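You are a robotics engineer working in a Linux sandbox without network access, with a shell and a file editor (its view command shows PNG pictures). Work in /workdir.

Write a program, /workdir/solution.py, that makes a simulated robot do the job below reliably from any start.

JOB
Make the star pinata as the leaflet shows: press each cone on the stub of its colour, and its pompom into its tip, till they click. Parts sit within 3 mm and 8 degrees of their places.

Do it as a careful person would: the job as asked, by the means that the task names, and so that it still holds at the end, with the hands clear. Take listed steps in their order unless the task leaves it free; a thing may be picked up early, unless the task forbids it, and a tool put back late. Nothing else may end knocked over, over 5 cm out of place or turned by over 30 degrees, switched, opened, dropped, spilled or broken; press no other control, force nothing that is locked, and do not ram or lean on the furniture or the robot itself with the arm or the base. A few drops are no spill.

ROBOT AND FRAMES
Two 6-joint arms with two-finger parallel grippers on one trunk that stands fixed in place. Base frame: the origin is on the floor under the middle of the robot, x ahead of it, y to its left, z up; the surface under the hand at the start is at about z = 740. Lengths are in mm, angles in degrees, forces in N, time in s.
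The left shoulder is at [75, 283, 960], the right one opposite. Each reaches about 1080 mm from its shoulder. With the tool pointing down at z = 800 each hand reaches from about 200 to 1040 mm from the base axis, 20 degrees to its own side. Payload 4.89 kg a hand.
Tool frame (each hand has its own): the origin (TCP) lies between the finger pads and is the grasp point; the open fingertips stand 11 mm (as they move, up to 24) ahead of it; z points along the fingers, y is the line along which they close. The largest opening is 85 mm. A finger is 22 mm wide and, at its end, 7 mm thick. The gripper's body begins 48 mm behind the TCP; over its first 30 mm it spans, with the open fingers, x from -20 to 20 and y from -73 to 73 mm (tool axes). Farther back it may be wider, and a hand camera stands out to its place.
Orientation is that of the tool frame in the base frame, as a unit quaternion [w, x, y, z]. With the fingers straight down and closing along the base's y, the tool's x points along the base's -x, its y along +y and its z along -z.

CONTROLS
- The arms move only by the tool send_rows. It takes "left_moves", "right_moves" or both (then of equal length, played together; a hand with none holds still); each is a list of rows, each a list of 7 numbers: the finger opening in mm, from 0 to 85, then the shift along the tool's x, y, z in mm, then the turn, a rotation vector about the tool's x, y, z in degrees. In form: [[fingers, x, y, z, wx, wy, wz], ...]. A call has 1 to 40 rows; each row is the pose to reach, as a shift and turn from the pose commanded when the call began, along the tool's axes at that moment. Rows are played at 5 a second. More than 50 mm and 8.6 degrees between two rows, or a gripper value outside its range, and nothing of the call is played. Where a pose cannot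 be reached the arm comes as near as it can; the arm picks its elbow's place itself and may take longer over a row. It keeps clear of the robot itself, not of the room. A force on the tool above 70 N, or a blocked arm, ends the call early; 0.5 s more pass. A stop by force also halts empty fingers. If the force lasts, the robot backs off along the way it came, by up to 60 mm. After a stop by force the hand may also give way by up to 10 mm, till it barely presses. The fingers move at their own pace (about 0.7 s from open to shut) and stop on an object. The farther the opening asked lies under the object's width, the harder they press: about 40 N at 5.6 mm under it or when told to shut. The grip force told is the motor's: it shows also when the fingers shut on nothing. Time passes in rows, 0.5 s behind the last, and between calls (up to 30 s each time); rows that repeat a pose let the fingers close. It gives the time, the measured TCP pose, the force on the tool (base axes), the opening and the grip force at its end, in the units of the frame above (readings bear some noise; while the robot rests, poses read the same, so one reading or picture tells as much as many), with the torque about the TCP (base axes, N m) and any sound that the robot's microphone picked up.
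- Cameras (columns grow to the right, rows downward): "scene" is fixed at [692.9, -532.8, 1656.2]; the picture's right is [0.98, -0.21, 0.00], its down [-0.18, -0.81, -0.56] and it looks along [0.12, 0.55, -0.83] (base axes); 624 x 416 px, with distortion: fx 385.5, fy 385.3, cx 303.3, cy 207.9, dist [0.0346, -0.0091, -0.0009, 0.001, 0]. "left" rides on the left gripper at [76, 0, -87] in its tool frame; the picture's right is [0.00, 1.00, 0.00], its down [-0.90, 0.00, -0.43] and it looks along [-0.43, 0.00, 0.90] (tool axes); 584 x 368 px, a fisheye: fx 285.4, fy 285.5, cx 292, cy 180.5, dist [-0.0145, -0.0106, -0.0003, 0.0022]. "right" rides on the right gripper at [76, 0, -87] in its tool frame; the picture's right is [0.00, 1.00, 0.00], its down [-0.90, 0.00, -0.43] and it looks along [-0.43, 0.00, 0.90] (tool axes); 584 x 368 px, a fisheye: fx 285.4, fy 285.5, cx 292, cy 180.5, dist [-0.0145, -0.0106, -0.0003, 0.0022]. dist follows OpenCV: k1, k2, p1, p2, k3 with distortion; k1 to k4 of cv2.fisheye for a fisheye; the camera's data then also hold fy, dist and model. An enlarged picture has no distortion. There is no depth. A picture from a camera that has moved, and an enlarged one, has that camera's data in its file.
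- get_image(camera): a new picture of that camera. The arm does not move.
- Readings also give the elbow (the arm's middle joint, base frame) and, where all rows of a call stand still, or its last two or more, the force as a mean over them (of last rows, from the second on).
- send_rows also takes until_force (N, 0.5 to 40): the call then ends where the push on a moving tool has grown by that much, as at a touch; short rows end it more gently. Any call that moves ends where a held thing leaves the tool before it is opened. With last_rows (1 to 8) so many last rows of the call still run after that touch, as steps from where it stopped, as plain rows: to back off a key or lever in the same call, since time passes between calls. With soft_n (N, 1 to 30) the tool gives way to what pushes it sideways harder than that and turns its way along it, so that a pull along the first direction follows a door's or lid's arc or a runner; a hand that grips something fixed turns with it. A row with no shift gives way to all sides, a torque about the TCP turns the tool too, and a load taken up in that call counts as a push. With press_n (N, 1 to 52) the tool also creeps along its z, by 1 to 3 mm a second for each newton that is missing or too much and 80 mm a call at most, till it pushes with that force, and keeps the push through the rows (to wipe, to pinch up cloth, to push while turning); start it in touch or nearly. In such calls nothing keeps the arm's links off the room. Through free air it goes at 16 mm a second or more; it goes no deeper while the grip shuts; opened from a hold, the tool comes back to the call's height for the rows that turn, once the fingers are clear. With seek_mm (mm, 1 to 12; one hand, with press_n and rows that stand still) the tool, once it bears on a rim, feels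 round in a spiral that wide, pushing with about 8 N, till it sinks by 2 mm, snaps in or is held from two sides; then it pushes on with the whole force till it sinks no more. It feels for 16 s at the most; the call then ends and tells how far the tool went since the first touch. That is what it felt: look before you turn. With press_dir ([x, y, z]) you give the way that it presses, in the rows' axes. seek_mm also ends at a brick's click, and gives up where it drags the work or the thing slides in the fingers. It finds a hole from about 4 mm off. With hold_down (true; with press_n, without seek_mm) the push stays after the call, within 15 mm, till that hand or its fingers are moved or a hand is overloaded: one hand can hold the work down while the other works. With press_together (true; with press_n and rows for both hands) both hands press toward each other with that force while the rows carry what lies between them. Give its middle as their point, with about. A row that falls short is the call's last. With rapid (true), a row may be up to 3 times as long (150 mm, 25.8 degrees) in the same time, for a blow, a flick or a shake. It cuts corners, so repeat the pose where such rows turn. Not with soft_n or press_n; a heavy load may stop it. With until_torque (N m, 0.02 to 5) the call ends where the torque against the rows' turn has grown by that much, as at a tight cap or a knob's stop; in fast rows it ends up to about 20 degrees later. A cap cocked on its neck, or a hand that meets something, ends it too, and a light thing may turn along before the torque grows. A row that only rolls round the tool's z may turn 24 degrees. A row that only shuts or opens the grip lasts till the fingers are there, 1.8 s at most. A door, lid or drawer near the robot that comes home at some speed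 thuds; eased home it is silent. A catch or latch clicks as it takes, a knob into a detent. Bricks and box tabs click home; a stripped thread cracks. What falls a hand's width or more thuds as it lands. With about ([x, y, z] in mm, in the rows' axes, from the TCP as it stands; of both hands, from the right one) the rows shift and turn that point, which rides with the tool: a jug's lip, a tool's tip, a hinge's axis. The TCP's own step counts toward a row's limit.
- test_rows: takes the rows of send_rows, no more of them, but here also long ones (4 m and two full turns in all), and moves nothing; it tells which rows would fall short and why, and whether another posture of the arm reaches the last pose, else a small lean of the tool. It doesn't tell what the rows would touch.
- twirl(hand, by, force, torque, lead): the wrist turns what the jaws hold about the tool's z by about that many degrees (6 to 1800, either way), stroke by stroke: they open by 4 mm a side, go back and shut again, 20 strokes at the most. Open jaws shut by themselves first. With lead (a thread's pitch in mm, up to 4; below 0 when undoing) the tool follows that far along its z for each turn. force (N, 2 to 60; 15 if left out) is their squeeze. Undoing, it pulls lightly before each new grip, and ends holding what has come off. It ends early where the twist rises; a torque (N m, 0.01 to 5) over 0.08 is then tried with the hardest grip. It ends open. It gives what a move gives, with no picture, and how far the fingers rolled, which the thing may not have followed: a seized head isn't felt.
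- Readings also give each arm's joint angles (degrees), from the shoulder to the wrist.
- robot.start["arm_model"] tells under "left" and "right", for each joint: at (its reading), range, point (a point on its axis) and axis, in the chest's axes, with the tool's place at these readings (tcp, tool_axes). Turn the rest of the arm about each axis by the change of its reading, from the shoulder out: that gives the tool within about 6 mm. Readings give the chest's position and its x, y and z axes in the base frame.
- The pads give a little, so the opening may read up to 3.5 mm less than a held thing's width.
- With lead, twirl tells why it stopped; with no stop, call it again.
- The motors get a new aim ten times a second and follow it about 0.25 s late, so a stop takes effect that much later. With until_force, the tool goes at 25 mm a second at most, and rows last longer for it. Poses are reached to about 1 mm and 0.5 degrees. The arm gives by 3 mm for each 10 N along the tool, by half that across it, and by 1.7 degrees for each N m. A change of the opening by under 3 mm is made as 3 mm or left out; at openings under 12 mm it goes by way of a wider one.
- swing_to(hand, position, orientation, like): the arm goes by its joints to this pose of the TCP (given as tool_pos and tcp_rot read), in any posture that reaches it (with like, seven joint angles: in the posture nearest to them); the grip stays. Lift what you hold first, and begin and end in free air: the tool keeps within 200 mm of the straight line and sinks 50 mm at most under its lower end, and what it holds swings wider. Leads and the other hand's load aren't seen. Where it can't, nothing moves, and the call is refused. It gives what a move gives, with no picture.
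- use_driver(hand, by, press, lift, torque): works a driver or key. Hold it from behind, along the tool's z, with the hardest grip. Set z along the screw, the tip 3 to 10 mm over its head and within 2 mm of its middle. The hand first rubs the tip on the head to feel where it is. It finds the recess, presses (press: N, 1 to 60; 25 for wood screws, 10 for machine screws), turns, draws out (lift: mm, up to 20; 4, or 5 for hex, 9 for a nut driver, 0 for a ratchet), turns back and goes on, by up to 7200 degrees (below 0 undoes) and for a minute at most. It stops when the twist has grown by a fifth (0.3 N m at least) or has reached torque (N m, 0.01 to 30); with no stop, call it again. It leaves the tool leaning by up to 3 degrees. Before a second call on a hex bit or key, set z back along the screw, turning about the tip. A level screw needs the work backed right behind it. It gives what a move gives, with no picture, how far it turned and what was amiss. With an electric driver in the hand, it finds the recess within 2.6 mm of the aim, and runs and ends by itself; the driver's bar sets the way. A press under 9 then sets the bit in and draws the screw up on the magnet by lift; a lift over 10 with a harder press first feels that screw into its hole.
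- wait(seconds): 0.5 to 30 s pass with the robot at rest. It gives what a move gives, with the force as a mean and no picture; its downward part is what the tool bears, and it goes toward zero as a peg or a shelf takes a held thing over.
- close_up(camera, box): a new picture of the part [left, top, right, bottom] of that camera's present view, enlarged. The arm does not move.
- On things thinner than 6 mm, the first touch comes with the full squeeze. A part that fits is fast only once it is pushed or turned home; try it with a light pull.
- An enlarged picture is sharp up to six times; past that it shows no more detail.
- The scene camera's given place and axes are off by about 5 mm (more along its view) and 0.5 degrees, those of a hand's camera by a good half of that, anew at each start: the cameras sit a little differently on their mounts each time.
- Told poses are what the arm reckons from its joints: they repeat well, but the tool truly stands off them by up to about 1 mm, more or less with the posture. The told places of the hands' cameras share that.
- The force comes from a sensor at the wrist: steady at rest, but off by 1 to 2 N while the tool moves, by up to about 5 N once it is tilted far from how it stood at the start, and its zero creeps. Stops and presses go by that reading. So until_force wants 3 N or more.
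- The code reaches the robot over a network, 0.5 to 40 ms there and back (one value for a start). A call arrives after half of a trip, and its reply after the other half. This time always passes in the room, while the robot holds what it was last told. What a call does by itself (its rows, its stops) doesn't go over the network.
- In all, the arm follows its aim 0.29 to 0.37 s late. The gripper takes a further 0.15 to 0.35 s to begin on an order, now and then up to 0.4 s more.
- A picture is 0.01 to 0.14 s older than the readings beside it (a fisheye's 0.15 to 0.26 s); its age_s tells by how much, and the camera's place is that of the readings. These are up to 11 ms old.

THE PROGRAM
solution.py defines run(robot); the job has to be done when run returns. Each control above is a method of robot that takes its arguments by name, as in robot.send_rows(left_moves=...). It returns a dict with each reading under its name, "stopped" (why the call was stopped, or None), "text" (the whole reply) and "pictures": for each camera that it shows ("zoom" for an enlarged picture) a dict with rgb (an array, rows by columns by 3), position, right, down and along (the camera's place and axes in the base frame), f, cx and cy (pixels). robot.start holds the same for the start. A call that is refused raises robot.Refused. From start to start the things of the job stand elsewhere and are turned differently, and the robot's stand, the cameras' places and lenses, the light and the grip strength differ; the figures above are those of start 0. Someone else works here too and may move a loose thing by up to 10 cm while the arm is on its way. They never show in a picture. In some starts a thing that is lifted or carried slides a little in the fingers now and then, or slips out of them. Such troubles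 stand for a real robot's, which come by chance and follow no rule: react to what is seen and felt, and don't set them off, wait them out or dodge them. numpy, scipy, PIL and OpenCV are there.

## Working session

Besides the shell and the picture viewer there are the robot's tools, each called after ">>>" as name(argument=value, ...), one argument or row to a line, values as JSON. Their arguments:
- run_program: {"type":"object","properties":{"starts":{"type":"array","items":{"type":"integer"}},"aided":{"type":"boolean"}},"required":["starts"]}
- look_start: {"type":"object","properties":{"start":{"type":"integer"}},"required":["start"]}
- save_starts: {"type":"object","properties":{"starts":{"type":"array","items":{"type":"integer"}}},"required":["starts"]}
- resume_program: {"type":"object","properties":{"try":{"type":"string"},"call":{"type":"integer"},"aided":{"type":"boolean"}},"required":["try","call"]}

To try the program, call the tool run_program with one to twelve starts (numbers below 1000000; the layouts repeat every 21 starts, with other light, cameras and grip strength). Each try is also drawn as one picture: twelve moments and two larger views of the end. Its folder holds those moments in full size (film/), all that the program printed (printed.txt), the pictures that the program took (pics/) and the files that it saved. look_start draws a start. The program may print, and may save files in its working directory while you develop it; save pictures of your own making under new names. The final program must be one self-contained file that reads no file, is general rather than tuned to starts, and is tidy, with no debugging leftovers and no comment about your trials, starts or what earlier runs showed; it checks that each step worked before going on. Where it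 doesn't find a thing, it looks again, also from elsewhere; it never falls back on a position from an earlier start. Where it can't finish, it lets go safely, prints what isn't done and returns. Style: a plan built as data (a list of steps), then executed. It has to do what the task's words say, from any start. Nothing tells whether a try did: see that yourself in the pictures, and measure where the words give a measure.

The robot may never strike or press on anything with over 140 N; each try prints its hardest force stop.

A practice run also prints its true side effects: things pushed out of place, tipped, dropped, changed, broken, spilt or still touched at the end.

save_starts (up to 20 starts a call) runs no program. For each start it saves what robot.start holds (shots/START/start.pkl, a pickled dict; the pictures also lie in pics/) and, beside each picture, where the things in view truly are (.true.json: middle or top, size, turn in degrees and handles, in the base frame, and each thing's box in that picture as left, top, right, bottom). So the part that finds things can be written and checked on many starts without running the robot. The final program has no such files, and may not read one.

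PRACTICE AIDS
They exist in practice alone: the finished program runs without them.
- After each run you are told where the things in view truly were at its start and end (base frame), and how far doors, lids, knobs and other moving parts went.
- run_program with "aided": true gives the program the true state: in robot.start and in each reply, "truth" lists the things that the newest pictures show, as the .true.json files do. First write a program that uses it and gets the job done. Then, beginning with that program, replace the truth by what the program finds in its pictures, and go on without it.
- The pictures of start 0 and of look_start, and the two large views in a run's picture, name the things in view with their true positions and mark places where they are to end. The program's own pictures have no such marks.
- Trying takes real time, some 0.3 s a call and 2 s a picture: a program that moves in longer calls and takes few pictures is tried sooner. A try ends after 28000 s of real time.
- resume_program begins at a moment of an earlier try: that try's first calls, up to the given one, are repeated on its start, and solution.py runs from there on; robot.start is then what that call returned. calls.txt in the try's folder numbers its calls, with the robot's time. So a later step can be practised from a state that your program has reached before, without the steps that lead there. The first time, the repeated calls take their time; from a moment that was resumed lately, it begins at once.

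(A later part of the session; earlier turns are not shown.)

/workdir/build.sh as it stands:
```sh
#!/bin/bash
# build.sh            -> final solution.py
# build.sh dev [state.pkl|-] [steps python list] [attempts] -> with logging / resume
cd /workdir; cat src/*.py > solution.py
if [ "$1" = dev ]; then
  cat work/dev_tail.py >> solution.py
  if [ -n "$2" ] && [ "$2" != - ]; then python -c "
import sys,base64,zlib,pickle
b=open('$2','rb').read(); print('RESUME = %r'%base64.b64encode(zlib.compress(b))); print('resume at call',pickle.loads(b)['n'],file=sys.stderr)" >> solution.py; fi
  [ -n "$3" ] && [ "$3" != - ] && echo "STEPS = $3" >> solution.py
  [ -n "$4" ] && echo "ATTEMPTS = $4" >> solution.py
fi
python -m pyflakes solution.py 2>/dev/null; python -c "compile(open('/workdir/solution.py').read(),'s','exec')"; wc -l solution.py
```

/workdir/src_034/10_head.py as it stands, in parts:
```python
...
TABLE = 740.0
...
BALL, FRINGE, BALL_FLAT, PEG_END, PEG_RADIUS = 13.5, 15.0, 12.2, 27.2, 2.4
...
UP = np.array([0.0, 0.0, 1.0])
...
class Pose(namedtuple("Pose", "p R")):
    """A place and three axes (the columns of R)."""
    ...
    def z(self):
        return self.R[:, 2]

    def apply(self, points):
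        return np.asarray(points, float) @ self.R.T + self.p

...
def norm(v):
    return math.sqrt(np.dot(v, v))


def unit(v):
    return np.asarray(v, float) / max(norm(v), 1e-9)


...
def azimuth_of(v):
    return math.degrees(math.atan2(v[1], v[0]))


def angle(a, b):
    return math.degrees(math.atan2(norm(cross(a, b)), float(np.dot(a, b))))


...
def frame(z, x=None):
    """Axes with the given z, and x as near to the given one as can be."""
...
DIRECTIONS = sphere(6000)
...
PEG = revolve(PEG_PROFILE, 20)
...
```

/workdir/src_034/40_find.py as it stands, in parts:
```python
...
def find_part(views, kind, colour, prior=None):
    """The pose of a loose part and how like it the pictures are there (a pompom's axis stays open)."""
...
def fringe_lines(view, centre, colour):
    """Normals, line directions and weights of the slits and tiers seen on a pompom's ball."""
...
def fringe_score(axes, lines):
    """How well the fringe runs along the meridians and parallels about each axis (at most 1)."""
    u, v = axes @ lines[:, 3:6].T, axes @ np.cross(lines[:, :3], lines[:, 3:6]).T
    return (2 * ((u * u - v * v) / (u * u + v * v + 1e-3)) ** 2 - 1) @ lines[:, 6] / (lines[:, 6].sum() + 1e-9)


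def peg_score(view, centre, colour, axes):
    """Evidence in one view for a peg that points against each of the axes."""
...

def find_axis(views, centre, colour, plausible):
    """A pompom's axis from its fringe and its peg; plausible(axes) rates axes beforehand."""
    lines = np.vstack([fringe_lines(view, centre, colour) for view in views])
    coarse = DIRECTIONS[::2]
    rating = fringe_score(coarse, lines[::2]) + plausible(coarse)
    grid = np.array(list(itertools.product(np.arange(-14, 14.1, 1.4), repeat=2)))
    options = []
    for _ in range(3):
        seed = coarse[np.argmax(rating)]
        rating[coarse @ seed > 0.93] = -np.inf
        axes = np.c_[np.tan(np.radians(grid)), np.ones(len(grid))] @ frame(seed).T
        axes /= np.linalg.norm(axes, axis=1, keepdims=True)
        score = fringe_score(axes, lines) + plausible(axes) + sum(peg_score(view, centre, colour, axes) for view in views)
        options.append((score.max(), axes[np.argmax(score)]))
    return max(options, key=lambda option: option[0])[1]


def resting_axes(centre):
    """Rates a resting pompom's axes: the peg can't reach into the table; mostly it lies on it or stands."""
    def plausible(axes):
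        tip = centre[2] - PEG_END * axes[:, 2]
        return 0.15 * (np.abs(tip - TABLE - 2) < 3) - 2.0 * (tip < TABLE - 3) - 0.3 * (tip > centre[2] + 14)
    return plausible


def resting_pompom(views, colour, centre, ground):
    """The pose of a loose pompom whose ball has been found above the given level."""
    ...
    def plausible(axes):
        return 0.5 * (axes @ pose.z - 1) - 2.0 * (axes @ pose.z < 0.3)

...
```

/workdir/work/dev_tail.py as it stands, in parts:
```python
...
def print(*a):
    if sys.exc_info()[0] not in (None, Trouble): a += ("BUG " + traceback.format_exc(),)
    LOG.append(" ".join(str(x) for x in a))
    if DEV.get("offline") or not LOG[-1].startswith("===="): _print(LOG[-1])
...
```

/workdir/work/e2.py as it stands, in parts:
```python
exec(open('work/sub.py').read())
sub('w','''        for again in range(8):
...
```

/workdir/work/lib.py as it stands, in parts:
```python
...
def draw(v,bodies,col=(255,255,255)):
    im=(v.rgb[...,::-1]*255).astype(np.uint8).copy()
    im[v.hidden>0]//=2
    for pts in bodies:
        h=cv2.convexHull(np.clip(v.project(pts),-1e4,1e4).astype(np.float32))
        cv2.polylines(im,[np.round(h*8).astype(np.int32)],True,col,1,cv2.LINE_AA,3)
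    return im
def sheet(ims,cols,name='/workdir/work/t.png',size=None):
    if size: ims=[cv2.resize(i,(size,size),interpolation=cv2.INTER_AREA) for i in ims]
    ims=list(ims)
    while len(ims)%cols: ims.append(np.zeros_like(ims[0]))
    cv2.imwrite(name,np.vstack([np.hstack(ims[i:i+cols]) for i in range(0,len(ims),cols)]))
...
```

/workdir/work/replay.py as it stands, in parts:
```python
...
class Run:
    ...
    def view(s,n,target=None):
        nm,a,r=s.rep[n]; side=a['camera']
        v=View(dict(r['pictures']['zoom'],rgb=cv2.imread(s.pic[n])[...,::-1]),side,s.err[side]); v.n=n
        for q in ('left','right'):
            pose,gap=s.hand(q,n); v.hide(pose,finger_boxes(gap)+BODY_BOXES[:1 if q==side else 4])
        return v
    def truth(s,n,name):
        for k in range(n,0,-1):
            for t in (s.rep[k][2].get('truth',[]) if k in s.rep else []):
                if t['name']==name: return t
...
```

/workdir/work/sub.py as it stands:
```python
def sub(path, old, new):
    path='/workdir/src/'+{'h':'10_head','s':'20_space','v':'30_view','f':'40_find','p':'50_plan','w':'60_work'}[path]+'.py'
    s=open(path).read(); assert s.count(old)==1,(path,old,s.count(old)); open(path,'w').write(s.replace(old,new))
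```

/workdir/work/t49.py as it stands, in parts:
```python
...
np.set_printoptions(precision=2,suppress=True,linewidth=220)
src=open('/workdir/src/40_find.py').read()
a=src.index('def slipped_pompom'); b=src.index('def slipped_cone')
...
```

```bash
cd /workdir && sed -n 880,1145p runs/034_start59/log.txt | grep -v "cone mid.*\]$\|^ *[a-z]* pompom mid\|board <\|leaflet <\|close_up" | sed 's/| pot.*//' | cut -c1-235
```

```text
  = locate 1/1 views purple pompom mid [ 738.7 -231.7  754.3] az -140 tilt 108 [truth #476 [ 738. -232.  755.] tilt 111 yaw -150.0] like (0.89) (0.2s)
  = choose_grasp Grasp(cost 5.3 <[ 734.  -235.6  767.6] z az -140.3 tilt 178.0 x az -165.3> open 37 direct False) load <[ 0.   0.  15.5] z az -25.0 tilt 70.0 x az -25.8> (5.1s)
  #477 t983 R 4 rows  -> [ 735.2 -235.1  813.5] F[ 0.2 -0.3  0.2] gap 37.6/0 of 37.0
  = locate 2/2 views purple pompom mid [ 738.6 -231.4  754.1] az -141 tilt 108 [truth #478 [ 738. -232.  755.] tilt 111 yaw -150.0] like (0.89, 0.89) (0.5s)
  = choose_grasp Grasp(cost 5.3 <[ 734.  -235.2  767.5] z az -140.5 tilt 177.5 x az -165.5> open 37 direct False) load <[-0.   0.  15.5] z az -25.0 tilt 70.0 x az -25.8> (3.0s)
  #479 t987 R 1 rows  -> [ 735.4 -234.   812.4] F[ 0.4 -0.5  0.2] gap 37.6/0 of 37.0
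  take (pompom, purple) right Grasp(cost 5.3 <[ 734.  -235.2  767.5] z az -140.5 tilt 177.5 x az -165.5> open 37 direct False)
    #480 t990 R 10 rows {'until_force': 5} -> [ 734.7 -235.   767.5] F[-0.1 -0.6  0.5] gap 37.6/0 of 37.0
    #481 t992 R 2 rows  -> [ 734.7 -235.   767.6] F[-0.1 -0.4  0.8] gap 24.4/20 of 17.0
    #482 t994 R 6 rows  -> [ 734.7 -235.2  807.6] F[ 0.2 -0.1 -0.5] gap 24.4/18 of 17.0
  put_down right right
    #483 t999 R 17 rows  -> [ 779.7 -319.   794.6] F[ 0.4 -0.1 -0.1] gap 24.4/19 of 17.0
    #484 t1002 R 10 rows {'until_force': 4} -> [ 780.4 -319.1  767.6] F[0.1 0.  1.3] gap 24.4/20 of 17.0 stopped in row 10 (right hand): the force on the tool changed by as much as was asked; the commanded pose now lies on the row's li
    #485 t1003 R 2 rows  -> [ 780.4 -319.1  767.6] F[0.  0.  0.6] gap 36.0/0 of 36.4
    #486 t1005 R 6 rows  -> [ 780.2 -319.8  812.2] F[ 0.2 -0.7  0.1] gap 36.0/0 of 36.4
  #487 t1008 R 10 rows  -> [ 726.6 -284.   829.8] F[ 0.2 -1.1 -0.2] gap 80.0/0 of 80.0
  = locate 1/1 views purple pompom mid [ 775.4 -315.3  754.6] az -51 tilt 110 [truth #488 [ 775. -314.  755.] tilt 111 yaw -74.0] like (0.90) (0.2s)
  = choose_grasp Grasp(cost 3.1 <[ 785.8 -328.   769.6] z az 129.4 tilt 150.5 x az 129.4> open 37 direct True) load <[-0.  0. 20.] z az -180.0 tilt 100.0 x az 0.0> (5.3s)
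  #489 t1019 R 25 rows  -> [ 796.5 -342.3  809.5] F[ 0.7  0.6 -0.1] gap 36.8/0 of 37.0
  #490 t1020 R 4 rows  -> [ 800.4 -344.7  808.8] F[ 0.8  0.4 -0.3] gap 36.8/0 of 37.0
  = locate 2/2 views purple pompom mid [ 783.8 -324.5  748.9] az 138 tilt 61 [truth #491 [ 775. -314.  755.] tilt 111 yaw -74.0] like (0.90, 0.82) (0.6s)
  = choose_grasp Grasp(cost 2.8 <[ 780.6 -321.5  770.8] z az 137.7 tilt 174.7 x az 137.7> open 37 direct True) load <[ 0.   0.  18.5] z az 0.0 tilt 114.0 x az -180.0> (1.5s)
  #492 t1024 R 8 rows  -> [ 783.6 -324.6  815.6] F[ 0.2 -0.4  0.1] gap 36.8/0 of 37.0
  = locate 3/3 views purple pompom mid [ 782.9 -322.8  748.7] az 141 tilt 60 [truth #493 [ 775. -314.  755.] tilt 111 yaw -74.0] like (0.81, 0.90, 0.90) (0.8s)
  = choose_grasp Grasp(cost 2.4 <[ 779.8 -320.3  770.6] z az 141.3 tilt 173.7 x az 141.3> open 37 direct True) load <[-0.  -0.  18.5] z az 0.0 tilt 114.0 x az -180.0> (1.2s)
  #494 t1027 R 1 rows  -> [ 782.8 -323.3  815.3] F[ 0.4 -0.9 -0.7] gap 36.8/0 of 37.0
  take (pompom, purple) right Grasp(cost 2.4 <[ 779.8 -320.3  770.6] z az 141.3 tilt 173.7 x az 141.3> open 37 direct True)
    #495 t1030 R 10 rows {'until_force': 5} -> [ 780.9 -320.2  770.7] F[-0.1  0.1  0.3] gap 36.8/0 of 37.0
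    #496 t1031 R 2 rows  -> [ 779.8 -320.1  770.6] F[-0.1  0.2  0.1] gap 25.2/25 of 17.0
    #497 t1033 R 6 rows  -> [ 780.3 -320.2  810.3] F[ 0.3 -0.5 -0.4] gap 25.2/25 of 17.0
set_on (pompom, purple) right
  #498 t1038 R 20 rows  -> [703.6 -75.5 928.9] F[ 0.4 -0.5 -0.2] gap 25.2/25 of 17.0
  watch right <[709.5 -49.1 917. ] z az -101.3 tilt 178.7 x az -101.5>
    #499 t1042 L 15 rows  -> [600.7   2.1 998. ] F[ 0.5 -0.8  0.4] gap 80.0/0 of 80.0
    like (0.72, None) taker (0.59, 0.78)
  = measure seat [ 1.2  2.2 28. ] lean 17.6 peg [ 6.  -4.5  2.1] moved [-0.2  2.  -0. ] 17.7 | purple pompom mid [706.9 -68.9 908.7] az -116 tilt 76 [truth #501 [701. -81. 913.] tilt 106 yaw 41.0] 
  #502 t1045 R 7 rows  -> [708.6 -66.1 924.2] F[ 0.  -0.3 -0.1] gap 25.2/25 of 17.0
    like (0.67, None) taker (0.75, 0.72)
  = measure seat [-1.5  0.1 20.5] lean 12.2 peg [ 4.2  1.2 -6.1] moved [-0.6 -1.  -0.6] 12.2 | purple pompom mid [707.4 -62.9 903.6] az -99 tilt 77 [truth #504 [706. -75. 910.] tilt 117 yaw 57.0] 
  #505 t1047 R 4 rows  -> [709.3 -61.1 924.4] F[-0.1 -0.5 -0.7] gap 25.2/26 of 17.0
    like (0.74, None) taker (0.80, 0.70)
  = measure seat [ 1.   0.9 20.4] lean 32.0 peg [-12.9   4.6  -2.6] moved [-0.2 -0.4  0.8] 32.1 | purple pompom mid [706.  -64.8 901.6] az -87 tilt 35 [truth #507 [706. -72. 912.] tilt 129 yaw 62.0] 
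  #508 t1050 R 9 rows  -> [707.2 -71.4 925.3] F[0.4 0.3 0.3] gap 25.2/25 of 17.0
  watch right <[710.4 -53.1 916.7] z az 68.7 tilt 172.3 x az -95.8>
    #509 t1053 L 9 rows  -> [ 669.6   45.9 1018.9] F[ 0.3 -1.1 -1. ] gap 80.0/0 of 80.0
    like (0.73, 0.92) taker (0.55, 0.83)
  = measure seat [-0.3 -0.2 19.4] lean 10.4 peg [ 4.7 -0.3 -7.3] moved [0.7 1.5 0.6] 10.0 | purple pompom mid [709.5 -61.4 905.2] az -101 tilt 75 [truth #511 [706. -75. 909.] tilt 98 yaw 28.0] 
  #512 t1056 R 4 rows  -> [707.  -67.9 926.7] F[ 0.  -0.1 -0.4] gap 25.2/26 of 17.0
    like (0.71, 0.85) taker (0.61, 0.82)
  = measure seat [ 1.   0.7 19.6] lean 2.1 peg [ 2.   0.6 -7.6] moved [-0.2  0.1 -0.8] 2.5 | purple pompom mid [708.3 -61.3 904.5] az -101 tilt 67 [truth #514 [705. -74. 911.] tilt 108 yaw 52.0] 
  #515 t1058 R 3 rows  -> [708.4 -68.6 925.4] F[ 0.1  0.1 -0.5] gap 25.2/26 of 17.0
  watch right <[711.2 -50.3 917.5] z az -87.7 tilt 174.8 x az -95.7>
    #516 t1064 L 25 rows  -> [ 669.3   57.5 1010.1] F[ 0.3 -1.8 -0.8] gap 80.0/0 of 80.0
    like (0.72, 0.79) taker (0.62, 0.83)
  = measure seat [ 0.7 -2.4 20.5] lean 11.5 peg [ 5.4 -5.1 -6.2] moved [ 1.6 -0.5  1.2] 11.7 | purple pompom mid [711.7 -63.1 905.6] az -107 tilt 75 [truth #518 [706. -75. 910.] tilt 110 yaw 55.0] 
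  #519 t1069 L 17 rows  -> [ 500.   400.3 1100.6] F[-0.1 -1.2  0.5] gap 80.0/0 of 80.0
  #520 t1070 R 4 rows  -> [706.8 -65.  923.7] F[ 0.1 -0.1 -0.5] gap 25.2/25 of 17.0
  watch right <[710.4 -47.3 916.1] z az -99.9 tilt 165.1 x az -89.4>
    #521 t1074 L 13 rows  -> [ 741.6  121.6 1017.5] F[-0.4 -2.1 -1. ] gap 80.0/0 of 80.0
    like (0.69, 0.67) taker (0.77, 0.92)
  = measure seat [-1.7  1.3 21. ] lean 7.3 peg [ 1.7  0.6 -6. ] moved [-1.7 -1.1 -0.3] 6.9 | purple pompom mid [707.  -63.5 903.4] az -103 tilt 72 [truth #523 [705. -74. 910.] tilt 120 yaw 63.0] 
  #524 t1076 R 3 rows  -> [709.2 -61.3 924.2] F[-0.1 -1.  -0.2] gap 25.2/25 of 17.0
    like (0.73, 0.71) taker (0.79, 0.94)
  = measure seat [-0.4 -0.4 19.9] lean 23.8 peg [-11.4   0.   -4.9] moved [-0.4 -0.6 -0.4] 23.6 | purple pompom mid [707.9 -64.4 901.1] az -100 tilt 41 [truth #526 [707. -72. 911.] tilt 127 yaw 66.0] 
fit pompom purple: the purple pompom does not line up
recover
  #527 t1080 L 11 rows  -> [ 500.2  400.  1101. ] F[ 0.9 -0.7 -0.5] gap 80.0/0 of 80.0
  put_down right right
    #528 t1083 R 11 rows  -> [ 780.2 -319.5  798.3] F[-0.2  0.5  0.3] gap 25.2/25 of 17.0
    #529 t1086 R 10 rows {'until_force': 4} -> [ 780.4 -319.9  770.9] F[0.3 0.2 1. ] gap 25.2/25 of 17.0 stopped in row 10 (right hand): the force on the tool changed by as much as was asked; the commanded pose now lies on the row's li
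    #530 t1087 R 2 rows  -> [ 780.4 -319.9  770.9] F[0.1 0.1 0.5] gap 36.8/0 of 37.2
    #531 t1089 R 6 rows  -> [ 782.5 -322.3  815.8] F[ 0.2 -0.1 -0.3] gap 36.8/0 of 37.2
  #532 t1094 R 22 rows  -> [ 499.6 -399.7 1099.9] F[ 0.5  0.4 -0.2] gap 36.8/0 of 37.2
  survey
    #533 t1098 L 13 rows  -> [ 730.   130.4 1150. ] F[ 0.3 -0.5 -0.4] gap 84.8/0 of 85.0
    #535 t1100 L 11 rows  -> [ 728.5  400.2 1150.6] F[ 0.4 -1.  -0.1] gap 84.8/0 of 85.0
    #537 t1104 R 13 rows  -> [ 728.6 -128.4 1148.1] F[-0.5 -0.1 -0.3] gap 85.2/0 of 85.0
    #539 t1106 R 11 rows  -> [ 730.  -400.5 1150.2] F[ 0.4  0.2 -0.1] gap 85.2/0 of 85.0
    = notice [739.   93.5 829.3] yaw -41.2 [truth #540 [740.  94. 812.] tilt 0 yaw -41.0]
present (pompom, purple) right
fetch (pompom, purple) right
  #541 t1113 R 12 rows  -> [ 765.1 -317.6  851. ] F[-0.1  0.1  0.3] gap 80.0/0 of 80.0
  = locate 1/1 views purple pompom mid [ 783.2 -322.5  752.7] az 134 tilt 94 [truth #542 [ 782. -322.  755.] tilt 111 yaw 103.0] like (0.87) (0.2s)
  = choose_grasp Grasp(cost 2.1 <[ 775.2 -314.1  770.1] z az -46.2 tilt 165.5 x az -46.2> open 37 direct True) load <[ 0.   0.  18.5] z az -180.0 tilt 100.0 x az 0.0> (2.7s)
  #543 t1121 R 22 rows  -> [ 767.8 -306.1  813.5] F[-0.7 -0.6 -0.2] gap 36.8/0 of 37.0
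  = locate 2/2 views purple pompom mid [ 775.  -312.2  749. ] az -59 tilt 64 [truth #544 [ 782. -322.  755.] tilt 111 yaw 103.0] like (0.86, 0.90) (0.5s)
  = choose_grasp Grasp(cost 2.6 <[ 777.9 -317.1  770.6] z az -58.6 tilt 178.0 x az -58.6> open 37 direct True) load <[ 0.   0.  18.5] z az 0.0 tilt 114.0 x az -180.0> (1.1s)
  #545 t1124 R 5 rows  -> [ 776.8 -316.1  815.3] F[ 0.   0.2 -0.1] gap 36.8/0 of 37.0
  take (pompom, purple) right Grasp(cost 2.6 <[ 777.9 -317.1  770.6] z az -58.6 tilt 178.0 x az -58.6> open 37 direct True)
    #546 t1126 R 10 rows {'until_force': 5} -> [ 777.9 -317.1  770.9] F[-0.9 -0.2 -0.2] gap 36.8/0 of 37.0
    #547 t1128 R 2 rows  -> [ 778.  -317.   770.9] F[-0.1 -0.2  0. ] gap 25.6/26 of 17.0
    #548 t1130 R 6 rows  -> [ 777.9 -317.   810.9] F[-0.1  0.   0.1] gap 25.6/26 of 17.0
set_on (pompom, purple) right
  #549 t1133 R 11 rows  -> [704.8 -76.3 929.6] F[ 0.8  0.4 -0.2] gap 25.6/26 of 17.0
  watch right <[710.5 -50.  917.1] z az -101.3 tilt 178.8 x az -101.1>
    #550 t1137 L 15 rows  -> [601.5   2.2 999.1] F[ 0.7 -0.7 -0.3] gap 80.0/0 of 80.0
    like (0.73, None) taker (0.60, 0.78)
  = measure seat [ 1.7  1.6 29.8] lean 7.5 peg [-1.8  2.2  2.8] moved [-0.6  0.2  0.9] 7.1 | purple pompom mid [705.3 -70.6 907.9] az -100 tilt 58 [truth #552 [704. -82. 914.] tilt 110 yaw 54.0] 
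  #553 t1140 R 4 rows  -> [707.2 -70.1 923.8] F[ 0.4 -0.1  0.1] gap 25.6/26 of 17.0
    like (0.72, None) taker (0.53, 0.74)
  = measure seat [ 0.1 -0.5 19.3] lean 12.5 peg [ 3.9  4.  -7.3] moved [-0.  -0.3  0.5] 11.8 | purple pompom mid [707.4 -61.6 904.4] az -92 tilt 73 [truth #555 [707. -74. 908.] tilt 103 yaw 44.0] 
  #556 t1142 R 4 rows  -> [706.7 -67.7 924.6] F[ 0.5 -0.3  0.1] gap 25.6/26 of 17.0
    like (0.75, None) taker (0.61, 0.70)
  = measure seat [-1.2 -0.  18.9] lean 3.8 peg [ 0.3 -1.  -8.2] moved [ 0.4  0.4 -2. ] 3.6 | purple pompom mid [709.3 -61.8 902.6] az -103 tilt 68 [truth #558 [706. -74. 909.] tilt 111 yaw 56.0] 
  #559 t1144 R 3 rows  -> [707.1 -67.7 925.5] F[ 0.4  0.5 -0.1] gap 25.6/26 of 17.0
  watch right <[710.5 -49.4 917.6] z az -62.8 tilt 173.4 x az -109.0>
    #560 t1147 L 10 rows  -> [631.   48.  995.5] F[ 0.4 -1.7 -0.5] gap 80.0/0 of 80.0
    like (0.73, 0.77) taker (0.63, 0.75)
  = measure seat [ 0.7 -0.1 21.3] lean 1.5 peg [ 0.9 -0.8 -5.9] moved [-0.2 -0.3  1.8] 1.5 | purple pompom mid [708.9 -63.2 905. ] az -103 tilt 65 [truth #562 [707. -75. 911.] tilt 114 yaw 58.0] 
  #563 t1150 R 3 rows  -> [707.1 -66.6 924.4] F[-0.4  0.  -0.3] gap 25.6/26 of 17.0
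    like (0.73, 0.75) taker (0.63, 0.75)
  = measure seat [-0.5  0.2 19.7] lean 8.3 peg [-2.1 -3.4 -7.2] moved [-0.   0.2 -0.6] 7.9 | purple pompom mid [709.4 -62.4 903. ] az -110 tilt 62 [truth #565 [707. -74. 909.] tilt 114 yaw 59.0] 
  #566 t1153 R 4 rows  -> [707.6 -67.9 925.2] F[ 0.7  0.1 -0.2] gap 25.6/26 of 17.0
  watch right <[711.5 -50.2 916.5] z az -86.5 tilt 177.9 x az -101.1>
    #567 t1157 L 18 rows  -> [ 575.5   32.6 1029.6] F[ 0.9 -1.7  0. ] gap 80.0/0 of 80.0
    like (0.72, 0.68) taker (0.60, 0.73)
  = measure seat [-1.2  0.7 19.2] lean 11.7 peg [-6.5 -0.8 -7.4] moved [-0.  -0.2 -2. ] 11.6 | purple pompom mid [708.5 -62.8 901. ] az -105 tilt 54 [truth #569 [707. -74. 910.] tilt 111 yaw 56.0] 
  #570 t1160 R 4 rows  -> [708.3 -72.1 926.5] F[ 0.3  0.1 -0.2] gap 25.6/26 of 17.0
    like (0.71, 0.84) taker (0.52, 0.74)
  = measure seat [ 0.3 -0.9 19.9] lean 23.3 peg [10.1  3.6 -5.1] moved [0.1 0.1 0.7] 22.6 | purple pompom mid [708.2 -61.5 906.9] az -92 tilt 86 [truth #572 [708. -75. 910.] tilt 99 yaw 36.0] 
  #573 t1163 R 8 rows  -> [708.6 -65.3 925.6] F[ 0.6 -1.  -0.2] gap 25.6/26 of 17.0
    like (0.69, None) taker (0.68, 0.67)
  = measure seat [-0.2 -0.4 20.6] lean 22.0 peg [-10.4  -0.3  -4.6] moved [-0.3 -0.8 -0.3] 21.6 | purple pompom mid [708.3 -65.  901.1] az -101 tilt 43 [truth #575 [707. -74. 911.] tilt 121 yaw 58.0] 
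fit pompom purple: the purple pompom does not line up
recover
  #576 t1169 L 23 rows  -> [ 509.9  356.2 1093.5] F[ 0.5 -0.7  0.5] gap 80.0/0 of 80.0
  #577 t1171 L 4 rows  -> [ 499.7  400.  1099.1] F[ 0.4 -1.   0.1] gap 80.0/0 of 80.0
  put_down right right
    #578 t1174 R 11 rows  -> [ 781.2 -322.3  799.5] F[0.5 0.3 0.2] gap 25.6/26 of 17.0
    #579 t1177 R 11 rows {'until_force': 4} -> [ 783.  -322.6  770.5] F[0.1 0.6 1. ] gap 25.6/26 of 17.0 stopped in row 11 (right hand): the force on the tool changed by as much as was asked; the commanded pose now lies on the row's li
    #580 t1178 R 2 rows  -> [ 783.  -322.6  770.5] F[-0.2  0.3  0.1] gap 37.2/0 of 37.6
    #581 t1180 R 6 rows  -> [ 788.6 -329.7  814.3] F[ 0.3  0.4 -0.6] gap 37.2/0 of 37.6
  #582 t1184 R 19 rows  -> [ 499.4 -398.8 1100.3] F[ 0.6  0.6 -0.4] gap 37.2/0 of 37.6
  survey
    #583 t1188 L 13 rows  -> [ 729.6  129.4 1149.8] F[0.4 0.  0.5] gap 84.8/0 of 85.0
    #585 t1190 L 11 rows  -> [ 729.3  400.3 1149.5] F[ 0.8 -0.8 -0.4] gap 84.8/0 of 85.0
    #587 t1194 R 13 rows  -> [ 728.6 -129.1 1150.5] F[ 0.  -0.1 -0.7] gap 84.8/0 of 85.0
    #589 t1197 R 11 rows  -> [ 729.4 -400.4 1148.4] F[0.3 0.6 0.2] gap 84.8/0 of 85.0
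    = notice [739.   93.4 829.3] yaw -41.2 [truth #590 [740.  94. 812.] tilt 0 yaw -41.0]
present (pompom, purple) right
fetch (pompom, purple) right
  #591 t1203 R 12 rows  -> [ 765.3 -320.2  851. ] F[-0.4 -0.4  0.2] gap 80.0/0 of 80.0
  = locate 1/1 views purple pompom mid [ 783.4 -323.   752.6] az 136 tilt 93 [truth #592 [ 782. -322.  755.] tilt 111 yaw 104.0] like (0.86) (0.2s)
  = choose_grasp Grasp(cost 2.0 <[ 775.3 -315.2  770.2] z az -44.2 tilt 166.8 x az -44.2> open 37 direct True) load <[ 0.  -0.  18.5] z az -180.0 tilt 100.0 x az 0.0> (2.1s)
  #593 t1210 R 22 rows  -> [ 768.4 -307.9  813.9] F[ 0.1 -0.5 -0.1] gap 36.8/0 of 37.0
  = locate 2/2 views purple pompom mid [ 782.3 -323.1  754.4] az 128 tilt 109 [truth #594 [ 782. -322.  755.] tilt 111 yaw 104.0] like (0.86, 0.89) (0.6s)
  = choose_grasp Grasp(cost 3.3 <[ 775.4 -314.3  770. ] z az -52.4 tilt 165.5 x az -52.4> open 37 direct True) load <[-0.   0.  18.5] z az -180.0 tilt 85.0 x az -180.0> (2.4s)
  #595 t1214 R 2 rows  -> [ 768.3 -306.1  813.8] F[-0.3 -1.1 -0.3] gap 36.8/0 of 37.0
  take (pompom, purple) right Grasp(cost 3.3 <[ 775.4 -314.3  770. ] z az -52.4 tilt 165.5 x az -52.4> open 37 direct True)
    #596 t1217 R 11 rows {'until_force': 5} -> [ 775.6 -314.   769.9] F[-0.6 -0.2  0.3] gap 36.8/0 of 37.0
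    #597 t1218 R 2 rows  -> [ 775.6 -313.8  769.8] F[-0.3 -0.6 -0.2] gap 25.6/25 of 17.0
    #598 t1220 R 6 rows  -> [ 775.3 -313.7  809.4] F[ 0.4 -0.6 -0.2] gap 25.6/25 of 17.0
set_on (pompom, purple) right
  #599 t1226 R 24 rows  -> [ 721.4 -152.4  909.2] F[-0.2 -1.2 -0.2] gap 25.6/26 of 17.0
  #600 t1229 R 15 rows  -> [692.3 -67.5 920.6] F[ 0.2 -0.6 -0.1] gap 26.0/27 of 17.0
  watch right <[697.7 -41.6 908.2] z az -36.1 tilt 122.8 x az 74.3>
    #601 t1234 L 19 rows  -> [ 754.3   15.4 1036.1] F[-0.1 -1.2 -0.2] gap 80.0/0 of 80.0
    like (0.79, 0.27) taker (0.93, 0.91)
  = measure seat [-0.4  2.3 28.7] lean 1.0 peg [-0.2  1.9  1.5] moved [-0.   0.4  0.7] 1.0 | purple pompom mid [706.5 -69.9 908.5] az -102 tilt 65 [truth #603 [705. -70. 909.] tilt 66 yaw 154.0] 
  #604 t1237 R 3 rows  -> [696.1 -60.1 917.5] F[-0.3 -1.1 -0.2] gap 26.0/28 of 17.0
    like (0.84, None) taker (0.88, 0.81)
  = measure seat [ 0.  -0.1 19.9] lean 0.7 peg [ 0.2  0.3 -7.3] moved [-0.4  0.7  0.6] 0.8 | purple pompom mid [709.5 -61.7 905.8] az -101 tilt 65 [truth #606 [709. -62. 905.] tilt 66 yaw 154.0] 
  #607 t1240 R 2 rows  -> [696.2 -59.7 916.5] F[-0.5 -1.2  0. ] gap 26.0/28 of 17.0
  #608 t1242 R 9 rows {'until_force': 5} -> [699.7 -43.7 909.8] F[-0.5 -4.9  2.1] gap 26.0/28 of 17.0
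    like (0.76, None) taker (0.66, 0.75)
  = way_left 3.4 pot [741.   94.  829.9] yaw -41.2 [truth #610 [740.  94. 812.] tilt 0 yaw -41.0] (1.9s)
  press (pompom, purple) right 3.42
    #611 t1249 L 17 rows  -> [777.7 278.7 917.6] F[ 0.1 -2.6 -0.4] gap 0.0/25 of 0.0
    #612 t1250 L 6 rows {'until_force': 3} -> [776.4 272.7 914.5] F[ 0.5 -1.3 -0.1] gap 0.0/25 of 0.0
    #613 t1251 L 2 rows  -> [776.2 272.5 914.5] F[1.8 6.5 2.9] gap 0.0/25 of 0.0
    #613 t1251 R 2 rows  -> [700.  -42.9 909.6] F[ -2.9 -12.8   5.5] gap 26.0/28 of 17.0
    #614 t1252 L 2 rows  -> [775.9 272.3 914.6] F[ 1.3 10.9  4.4] gap 0.0/26 of 0.0 heard: snap
    #614 t1252 R 2 rows  -> [701.1 -42.  909.3] F[ -5.7 -18.2   5.5] gap 26.0/27 of 17.0 heard: snap
    #615 t1254 L 3 rows  -> [776.6 272.2 914.5] F[0.8 1.6 1.5] gap 0.0/26 of 0.0
    #615 t1254 R 3 rows  -> [699.7 -42.4 908.9] F[ 0.4 -1.5 -0.1] gap 26.0/28 of 17.0
    #616 t1254 L 2 rows  -> [783.3 306.3 930.9] F[-0.9 -2.7 -1. ] gap 0.0/25 of 0.0
  #617 t1256 R 2 rows  -> [699.7 -42.5 908.9] F[ 0.3 -1.  -0.9] gap 37.6/0 of 38.0
  #618 t1258 R 6 rows  -> [669.8 -20.  933.4] F[-0.1 -0.7 -0.4] gap 37.6/0 of 38.0
check (pompom, purple) right
  = fit_joint (1.81, 0.49, 0.48) pot moved [ 0.3  0.4 -0.1]
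    like (0.83) taker (0.65)
==== step 15 ('fit', 'pompom', 'pink') after call 619 wall 16:28:30
present (pompom, pink) right
  #620 t1263 R 20 rows  -> [ 500.5 -400.3 1100.3] F[ 0.2  0.5 -0.3] gap 37.6/0 of 38.0
  hold left 148.95 0
    #621 t1268 L 17 rows  -> [ 743.8   88.1 1006.9] F[ 0.6 -0.6  0.2] gap 57.6/0 of 57.7
    = pot_likeness 0.93 (0.0s)
    = locate_pot [739.7  94.4 829.3] yaw -41.2 [truth #622 [740.  94. 812.] tilt 0 yaw -41.0] (0.2s)
    #623 t1272 L 17 rows {'until_force': 7} -> [739.5  94.7 937.8] F[ 0.1 -0.8  0.6] gap 57.6/0 of 57.7
    #624 t1273 L 2 rows  -> [739.3  94.3 937.9] F[-0.7 -2.3  0.4] gap 39.2/11 of 34.7
  #625 t1277 L 13 rows  -> [745.2  87.8 938.4] F[-0.3  0.   3.2] gap 38.8/11 of 34.7
  = pot_likeness 0.93 (0.0s)
  = locate_pot [745.   88.2 829.3] yaw 17.8 [truth #626 [746.  88. 812.] tilt 0 yaw 18.0] (0.2s)
  #627 t1278 L 2 rows  -> [745.1  87.9 937.8] F[ 0.5 -0.7 -0.1] gap 58.0/0 of 57.7
```

```bash
cd /workdir && ./build.sh dev >/dev/null && cat work/lib.py | head -50; cat > work/t53.py <<'E'
exec(open('/workdir/work/replay.py').read())
np.set_printoptions(precision=2,suppress=True,linewidth=200)
R=Run('034_start59'); ims=[]
for ns in ((488,491,493),(542,544),(592,594)):
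    vs=[R.view(n) for n in ns]; t=R.truth(ns[-1],'purple pompom')
    sc,pose=find_part(vs,'pompom','purple'); c=pose.p.copy(); c[2]=TABLE+BALL_FLAT
    ax=unit(c-np.array(t['centre'])); print(ns,c,t['centre'],ax,angle(ax,UP))
    lines=np.vstack([fringe_lines(v,c,'purple') for v in vs])
    for sgn in (1,-1):
        grid=np.array(list(itertools.product(np.arange(-20,20.1,1.4),repeat=2)))
        axes=np.c_[np.tan(np.radians(grid)),np.ones(len(grid))]@frame(sgn*ax).T; axes/=np.linalg.norm(axes,axis=1,keepdims=True)
        P=np.array([peg_score(v,c,'purple',axes) for v in vs]); F=fringe_score(axes,lines); Q=resting_axes(c)(axes)
        i=np.argmax(P.sum(0)+F+Q); print('  ',sgn,'az %.0f tilt %.0f'%(azimuth_of(axes[i]),angle(axes[i],UP)),'peg',P[:,i],'fringe %.2f prior %.2f'%(F[i],Q[i]))
    for v in vs: ims.append(cv2.resize((v.rgb[...,::-1]*255).astype(np.uint8),(400,400)))
while len(ims)%4: ims.append(np.zeros_like(ims[0]))
cv2.imwrite('work/t.png',np.vstack([np.hstack(ims[i:i+4]) for i in range(0,len(ims),4)]))
E
python work/t53.py
```

```text
import pickle,sys,time,glob
_src=''.join(open(f).read() for f in sorted(glob.glob('/workdir/src/*.py')))
exec(compile(_src,'solution','exec'))
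D=pickle.load(open('/workdir/runs/011_start0/data.pkl','rb'))
ERR={'left':np.zeros(6),'right':np.zeros(6)}
def mk(s):
    v=View(s['pic'],s['side'],ERR[s['side']])
    for side,(pose,gap) in s['poses'].items():
        v.hide(Pose(*pose),finger_boxes(gap)+BODY_BOXES[:1 if side==s['side'] else 4])
    return v
def draw(v,bodies,col=(255,255,255)):
    im=(v.rgb[...,::-1]*255).astype(np.uint8).copy()
    im[v.hidden>0]//=2
    for pts in bodies:
        h=cv2.convexHull(np.clip(v.project(pts),-1e4,1e4).astype(np.float32))
        cv2.polylines(im,[np.round(h*8).astype(np.int32)],True,col,1,cv2.LINE_AA,3)
    return im
def sheet(ims,cols,name='/workdir/work/t.png',size=None):
    if size: ims=[cv2.resize(i,(size,size),interpolation=cv2.INTER_AREA) for i in ims]
    ims=list(ims)
    while len(ims)%cols: ims.append(np.zeros_like(ims[0]))
    cv2.imwrite(name,np.vstack([np.hstack(ims[i:i+cols]) for i in range(0,len(ims),cols)]))
np.set_printoptions(precision=2,suppress=True,linewidth=170)
import json
def truth(s):
    T={}
    for c in ['scene','left','right']:
        for t in json.load(open(f'/workdir/shots/{s}/pics/000_{c}.true.json'))['things']: T[t['name']]=t
    return T
def start_views(s):
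    st=pickle.load(open(f'/workdir/shots/{s}/start.pkl','rb')); out=[]
    for side in ('left','right'):
        p=st['pictures'][side]; f=330.; W,H=1100,700; c=(W/2,H/2-60)
        K=np.array([[p['f'],0,p['cx']],[0,p['fy'],p['cy']],[0,0,1]])
        # a virtual camera that looks 15 degrees further ahead
        Rv=spin([-14,0,0]); cam=camera_pose(p); 
        m1,m2=cv2.fisheye.initUndistortRectifyMap(K,np.array(p['dist'],float),Rv.T,np.array([[f,0,c[0]],[0,f,c[1]],[0,0,1]]),(W,H),cv2.CV_32FC1)
        R=cam.R@Rv
        v=View(dict(rgb=cv2.remap(p['rgb'],m1,m2,cv2.INTER_CUBIC),position=p['position'],right=R[:,0],down=R[:,1],along=R[:,2],f=f,cx=c[0],cy=c[1]),side,np.zeros(6))
        v.hidden[cv2.remap(np.ones(p['rgb'].shape[:2],np.uint8),m1,m2,cv2.INTER_NEAREST)==0]=1
        w,x,y,z=st[side+'_tcp_rot']
        v.hide(Pose(np.array(st[side+'_tool_pos']),Rotation.from_quat([x,y,z,w]).as_matrix()),finger_boxes(85)+BODY_BOXES[:1])
        out.append(v)
    return out
(488, 491, 493) [ 778.23 -319.15  752.2 ] [775.0, -314.0, 755.0] [ 0.48 -0.77 -0.42] 114.71692154181021
   1 az -51 tilt 112 peg [0.6  0.61 0.67] fringe 0.30 prior 0.00
   -1 az 143 tilt 62 peg [ 0.  -0.1  0. ] fringe 0.20 prior 0.15
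(542, 544) [ 778.24 -317.49  752.2 ] [782.0, -322.0, 755.0] [-0.58  0.69 -0.43] 115.50036317112466
   1 az 126 tilt 109 peg [0.61 0.62] fringe 0.32 prior 0.00
   -1 az -57 tilt 66 peg [-0.16  0.  ] fringe 0.32 prior 0.15
(592, 594) [ 778.16 -317.68  752.2 ] [782.0, -322.0, 755.0] [-0.6   0.67 -0.44] 115.84150056883459
   1 az 128 tilt 106 peg [0.52 0.66] fringe 0.28 prior 0.00
   -1 az -60 tilt 64 peg [-0.1  -0.04] fringe 0.27 prior 0.15
```

View /workdir/work/t.png

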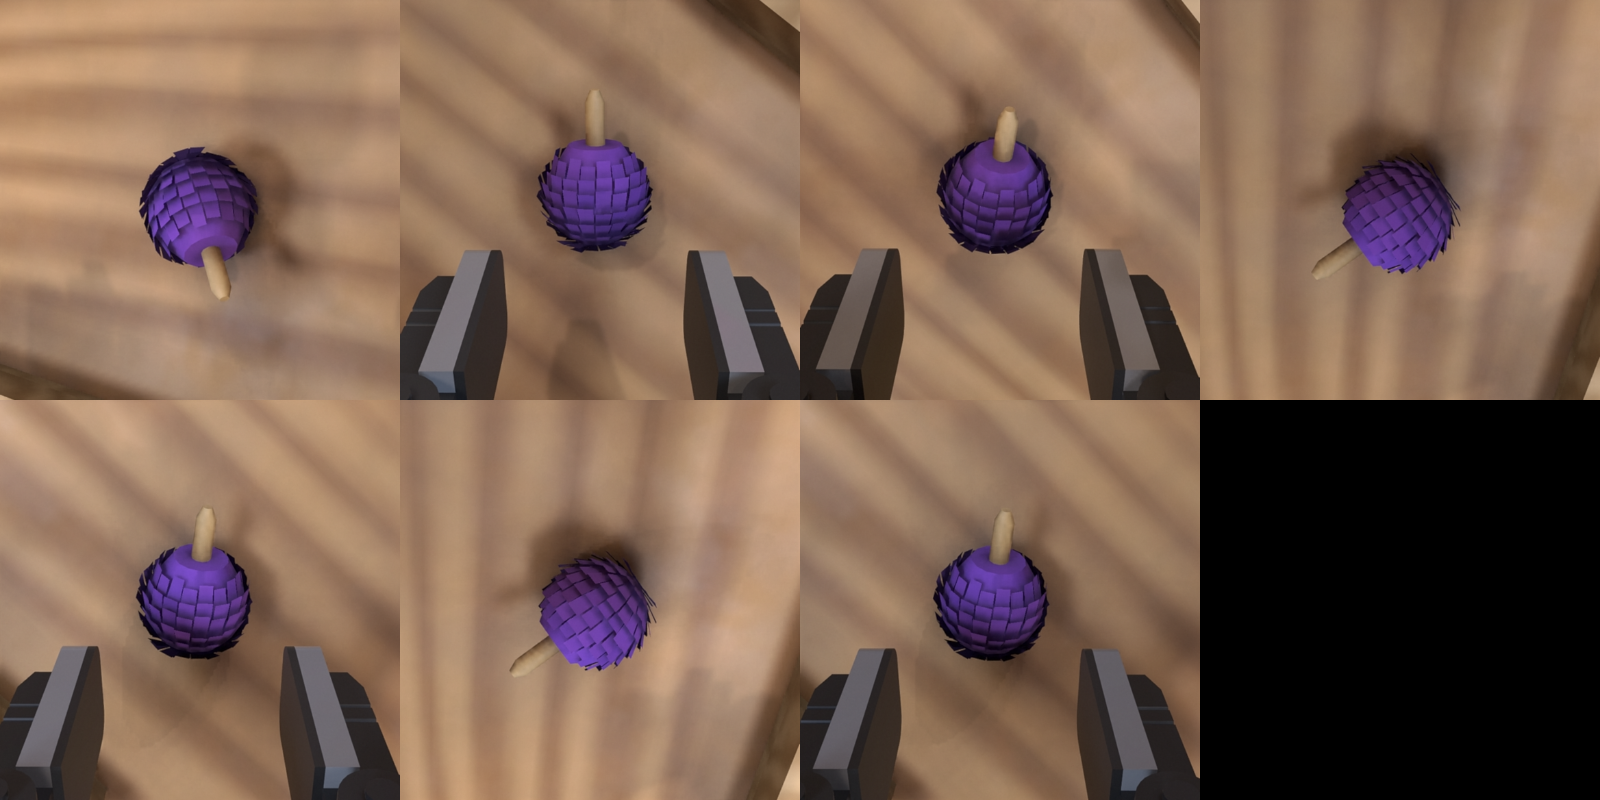

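```bash
cd /workdir && cat > work/t54.py <<'E'
exec(open('/workdir/work/replay.py').read())
import re
old_axis=find_axis
def new_axis(views, centre, colour, plausible):
    lines = np.vstack([fringe_lines(view, centre, colour) for view in views])
    def rated(axes):
        return fringe_score(axes, lines) + plausible(axes) + sum(peg_score(view, centre, colour, axes) for view in views)
    coarse = DIRECTIONS[::2]
    rating, seeds = fringe_score(coarse, lines[::2]) + plausible(coarse), [coarse[np.argmax(rated(coarse))]]
    for _ in range(3):
        seeds.append(coarse[np.argmax(rating)])
        rating[coarse @ seeds[-1] > 0.93] = -np.inf
    if MODE==2: seeds=seeds[1:]+[-s for s in seeds[1:]]
    grid = np.array([unit([x, y, 1]) for x, y in itertools.product(np.tan(np.radians(np.arange(-14, 14.1, 1.4))), repeat=2)])
    axes = np.vstack([grid @ frame(seed).T for seed in seeds])
    return axes[np.argmax(rated(axes))]
for name in sys.argv[1:]:
    R=Run(name); L=open(R.dir+'/log.txt').read().split('\n'); hist=[]
    for l in L:
        m=re.match(r'\s*#(\d+) close_up',l)
        if m: hist.append(int(m[1]))
        m=re.match(r'\s*= locate (\d)/(\d) views (\w+) pompom mid \[\s*(\S+)\s+(\S+)\s+(\S+?)\s*\]',l)
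        if m and int(m[1])==int(m[2])>0:
            ns=hist[-int(m[1]):]; col=m[3]; t=R.truth(ns[-1],col+' pompom'); vs=[R.view(n) for n in ns]
            sc,pose=find_part(vs,'pompom',col,prior=Pose(np.array([float(x) for x in m.groups()[3:]]),np.eye(3)))
            if pose is None: continue
            ground=TABLE+22*(t['centre'][2]>762); out=[]
            for MODE,find_axis in enumerate((old_axis,new_axis,new_axis)):
                t0=time.time(); p=resting_pompom(vs,col,pose.p,ground)
                out+=[norm(p.p-6.1*p.z-t['centre']),angle(p.z,UP)-t['tilt'],time.time()-t0]
            print(name,ns[-1],len(ns),col,t['tilt'],*['%.1f'%x for x in out],flush=True)
E
ls -d runs/034_* runs/033_start{21,23,28,29,30,31,32,33} | sed 's/runs.//' > work/names.txt
(python work/t54.py $(head -10 work/names.txt) > work/p0.txt 2>&1 &  python work/t54.py $(tail -10 work/names.txt) > work/p1.txt 2>&1; wait)
cat work/p0.txt work/p1.txt > work/axis.txt; python - <<'P'
import numpy as np
rows=[l.split() for l in open('/workdir/work/axis.txt') if l.startswith('03')]
A=np.array([[float(x) for x in r[5:]] for r in rows]); N=np.array([int(r[2]) for r in rows])
for k in range(3):
    for n,sel in (('1 view',N==1),('2+',N>1)):
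        e,t=A[sel,3*k],A[sel,3*k+1]; print(k,n,sel.sum(),'err>4:',(e>4).sum(),'tilt>12:',(abs(t)>12).sum(),'tilt>25',(abs(t)>25).sum(),'time %.2f'%A[sel,3*k+2].mean())
for r,a in zip(rows,A):
    if int(r[2])>1 and (a[[0,3,6]].max()>4 or abs(a[[1,4,7]]).max()>12): print(*r)
P
```

```text
0 1 view 185 err>4: 8 tilt>12: 8 tilt>25 2 time 0.22
0 2+ 196 err>4: 11 tilt>12: 12 tilt>25 8 time 0.38
1 1 view 185 err>4: 7 tilt>12: 3 tilt>25 1 time 0.34
1 2+ 196 err>4: 3 tilt>12: 2 tilt>25 0 time 0.71
2 1 view 185 err>4: 7 tilt>12: 3 tilt>25 1 time 0.37
2 2+ 196 err>4: 3 tilt>12: 5 tilt>25 2 time 0.70
033_start21 293 2 orange 66 4.7 -1.8 0.3 4.7 -1.8 0.6 4.7 -1.8 0.6
033_start29 363 2 blue 66 2.1 13.5 0.3 2.1 12.9 0.6 2.1 13.5 0.8
033_start31 345 2 blue 111 5.2 -44.6 0.5 0.3 2.0 0.8 0.3 1.9 1.0
033_start33 539 2 yellow 66 2.2 -12.7 0.4 2.2 -12.7 0.8 2.2 -12.7 0.7
034_start39 518 2 green 111 10.0 -1.8 0.3 0.9 -2.7 0.9 0.9 -2.8 0.8
034_start39 520 3 green 111 5.0 -36.8 0.7 0.9 -3.6 1.1 1.0 -3.5 1.5
034_start39 522 3 green 111 9.5 -16.9 0.5 1.4 -3.4 0.9 1.4 -3.3 1.4
034_start39 567 2 yellow 111 5.1 -45.1 0.3 0.6 -2.3 0.7 5.1 -45.1 0.5
034_start44 610 2 yellow 66 1.3 13.2 0.4 1.4 11.5 0.7 1.3 13.2 0.7
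034_start59 349 2 blue 66 2.0 4.1 0.5 9.6 2.1 0.8 2.5 0.3 0.4
034_start59 491 2 purple 111 14.1 -50.3 0.4 1.8 -0.7 0.7 1.8 -0.8 0.6
034_start59 493 3 purple 111 12.5 -51.3 0.4 1.0 0.8 0.6 1.0 0.7 0.5
034_start59 544 2 purple 111 12.5 -47.0 0.2 0.9 -0.3 0.4 0.9 -0.1 0.4
034_start61 551 2 yellow 66 13.2 47.8 0.2 12.3 3.0 0.3 13.3 48.8 0.4
034_start61 563 2 yellow 111 5.1 -41.8 0.1 1.9 6.7 0.4 2.0 7.0 0.3
```

```bash
cd /workdir && cat > work/e3.py <<'E'
exec(open('work/sub.py').read())
s=open('src/40_find.py').read(); a=s.index('def find_axis('); b=s.index('def resting_axes(')
s=s[:a]+'''def find_axis(views, centre, colour, plausible):
    """A pompom's axis from its fringe and its peg; plausible(axes) rates axes beforehand."""
    lines, coarse = np.vstack([fringe_lines(view, centre, colour) for view in views]), DIRECTIONS[::2]

    def pegs(axes):
        return sum(peg_score(view, centre, colour, axes) for view in views)

    rating = fringe_score(coarse, lines[::2]) + plausible(coarse)
    seeds = [coarse[np.argmax(rating + pegs(coarse))]]
    for _ in range(3):
        seeds.append(coarse[np.argmax(rating)])
        rating[coarse @ seeds[-1] > 0.93] = -np.inf
    fan = np.array([unit([x, y, 1]) for x, y in itertools.product(np.tan(np.radians(np.arange(-14, 14.1, 1.4))), repeat=2)])
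    axes = np.vstack([fan @ frame(seed).T for seed in seeds])
    return axes[np.argmax(fringe_score(axes, lines) + plausible(axes) + pegs(axes))]


'''+s[b:]
open('src/40_find.py','w').write(s)
E
python work/e3.py; cat > work/t55.py <<'E'
exec(open('/workdir/work/replay.py').read())
ims=[]
for name,ns,col in (('034_start59',(347,349),'blue'),('034_start61',(549,551),'yellow'),('034_start39',(565,567),'yellow')):
    R=Run(name); ns=[max(k for k in R.pic if k<ns[1]),ns[1]]
    vs=[R.view(n) for n in ns]; t=R.truth(ns[-1],col+' pompom')
    sc,pose=find_part(vs,'pompom',col); p=resting_pompom(vs,col,pose.p,TABLE); print(name,p.p,p.z,t['centre'],t['tilt'],[peg_score(v,p.p,col,p.z[None]) for v in vs])
    for v in vs: ims.append(draw(v,[p.apply(PEG)]))
sheet(ims,3,size=480)
E
python work/t55.py
```

```text
034_start59 [ 964.81 -165.81  752.02] [-0.89 -0.25  0.37] [961.0, -162.0, 749.0] 66 [array([0.]), array([0.])]
034_start61 [ 972.51 -362.    752.18] [-0.93 -0.06  0.36] [966.0, -363.0, 749.0] 66 [array([0.]), array([0.])]
034_start39 [ 682.08 -159.6   752.53] [-0.77 -0.55 -0.32] [687.0, -156.0, 755.0] 111 [array([0.81]), array([0.83])]
```

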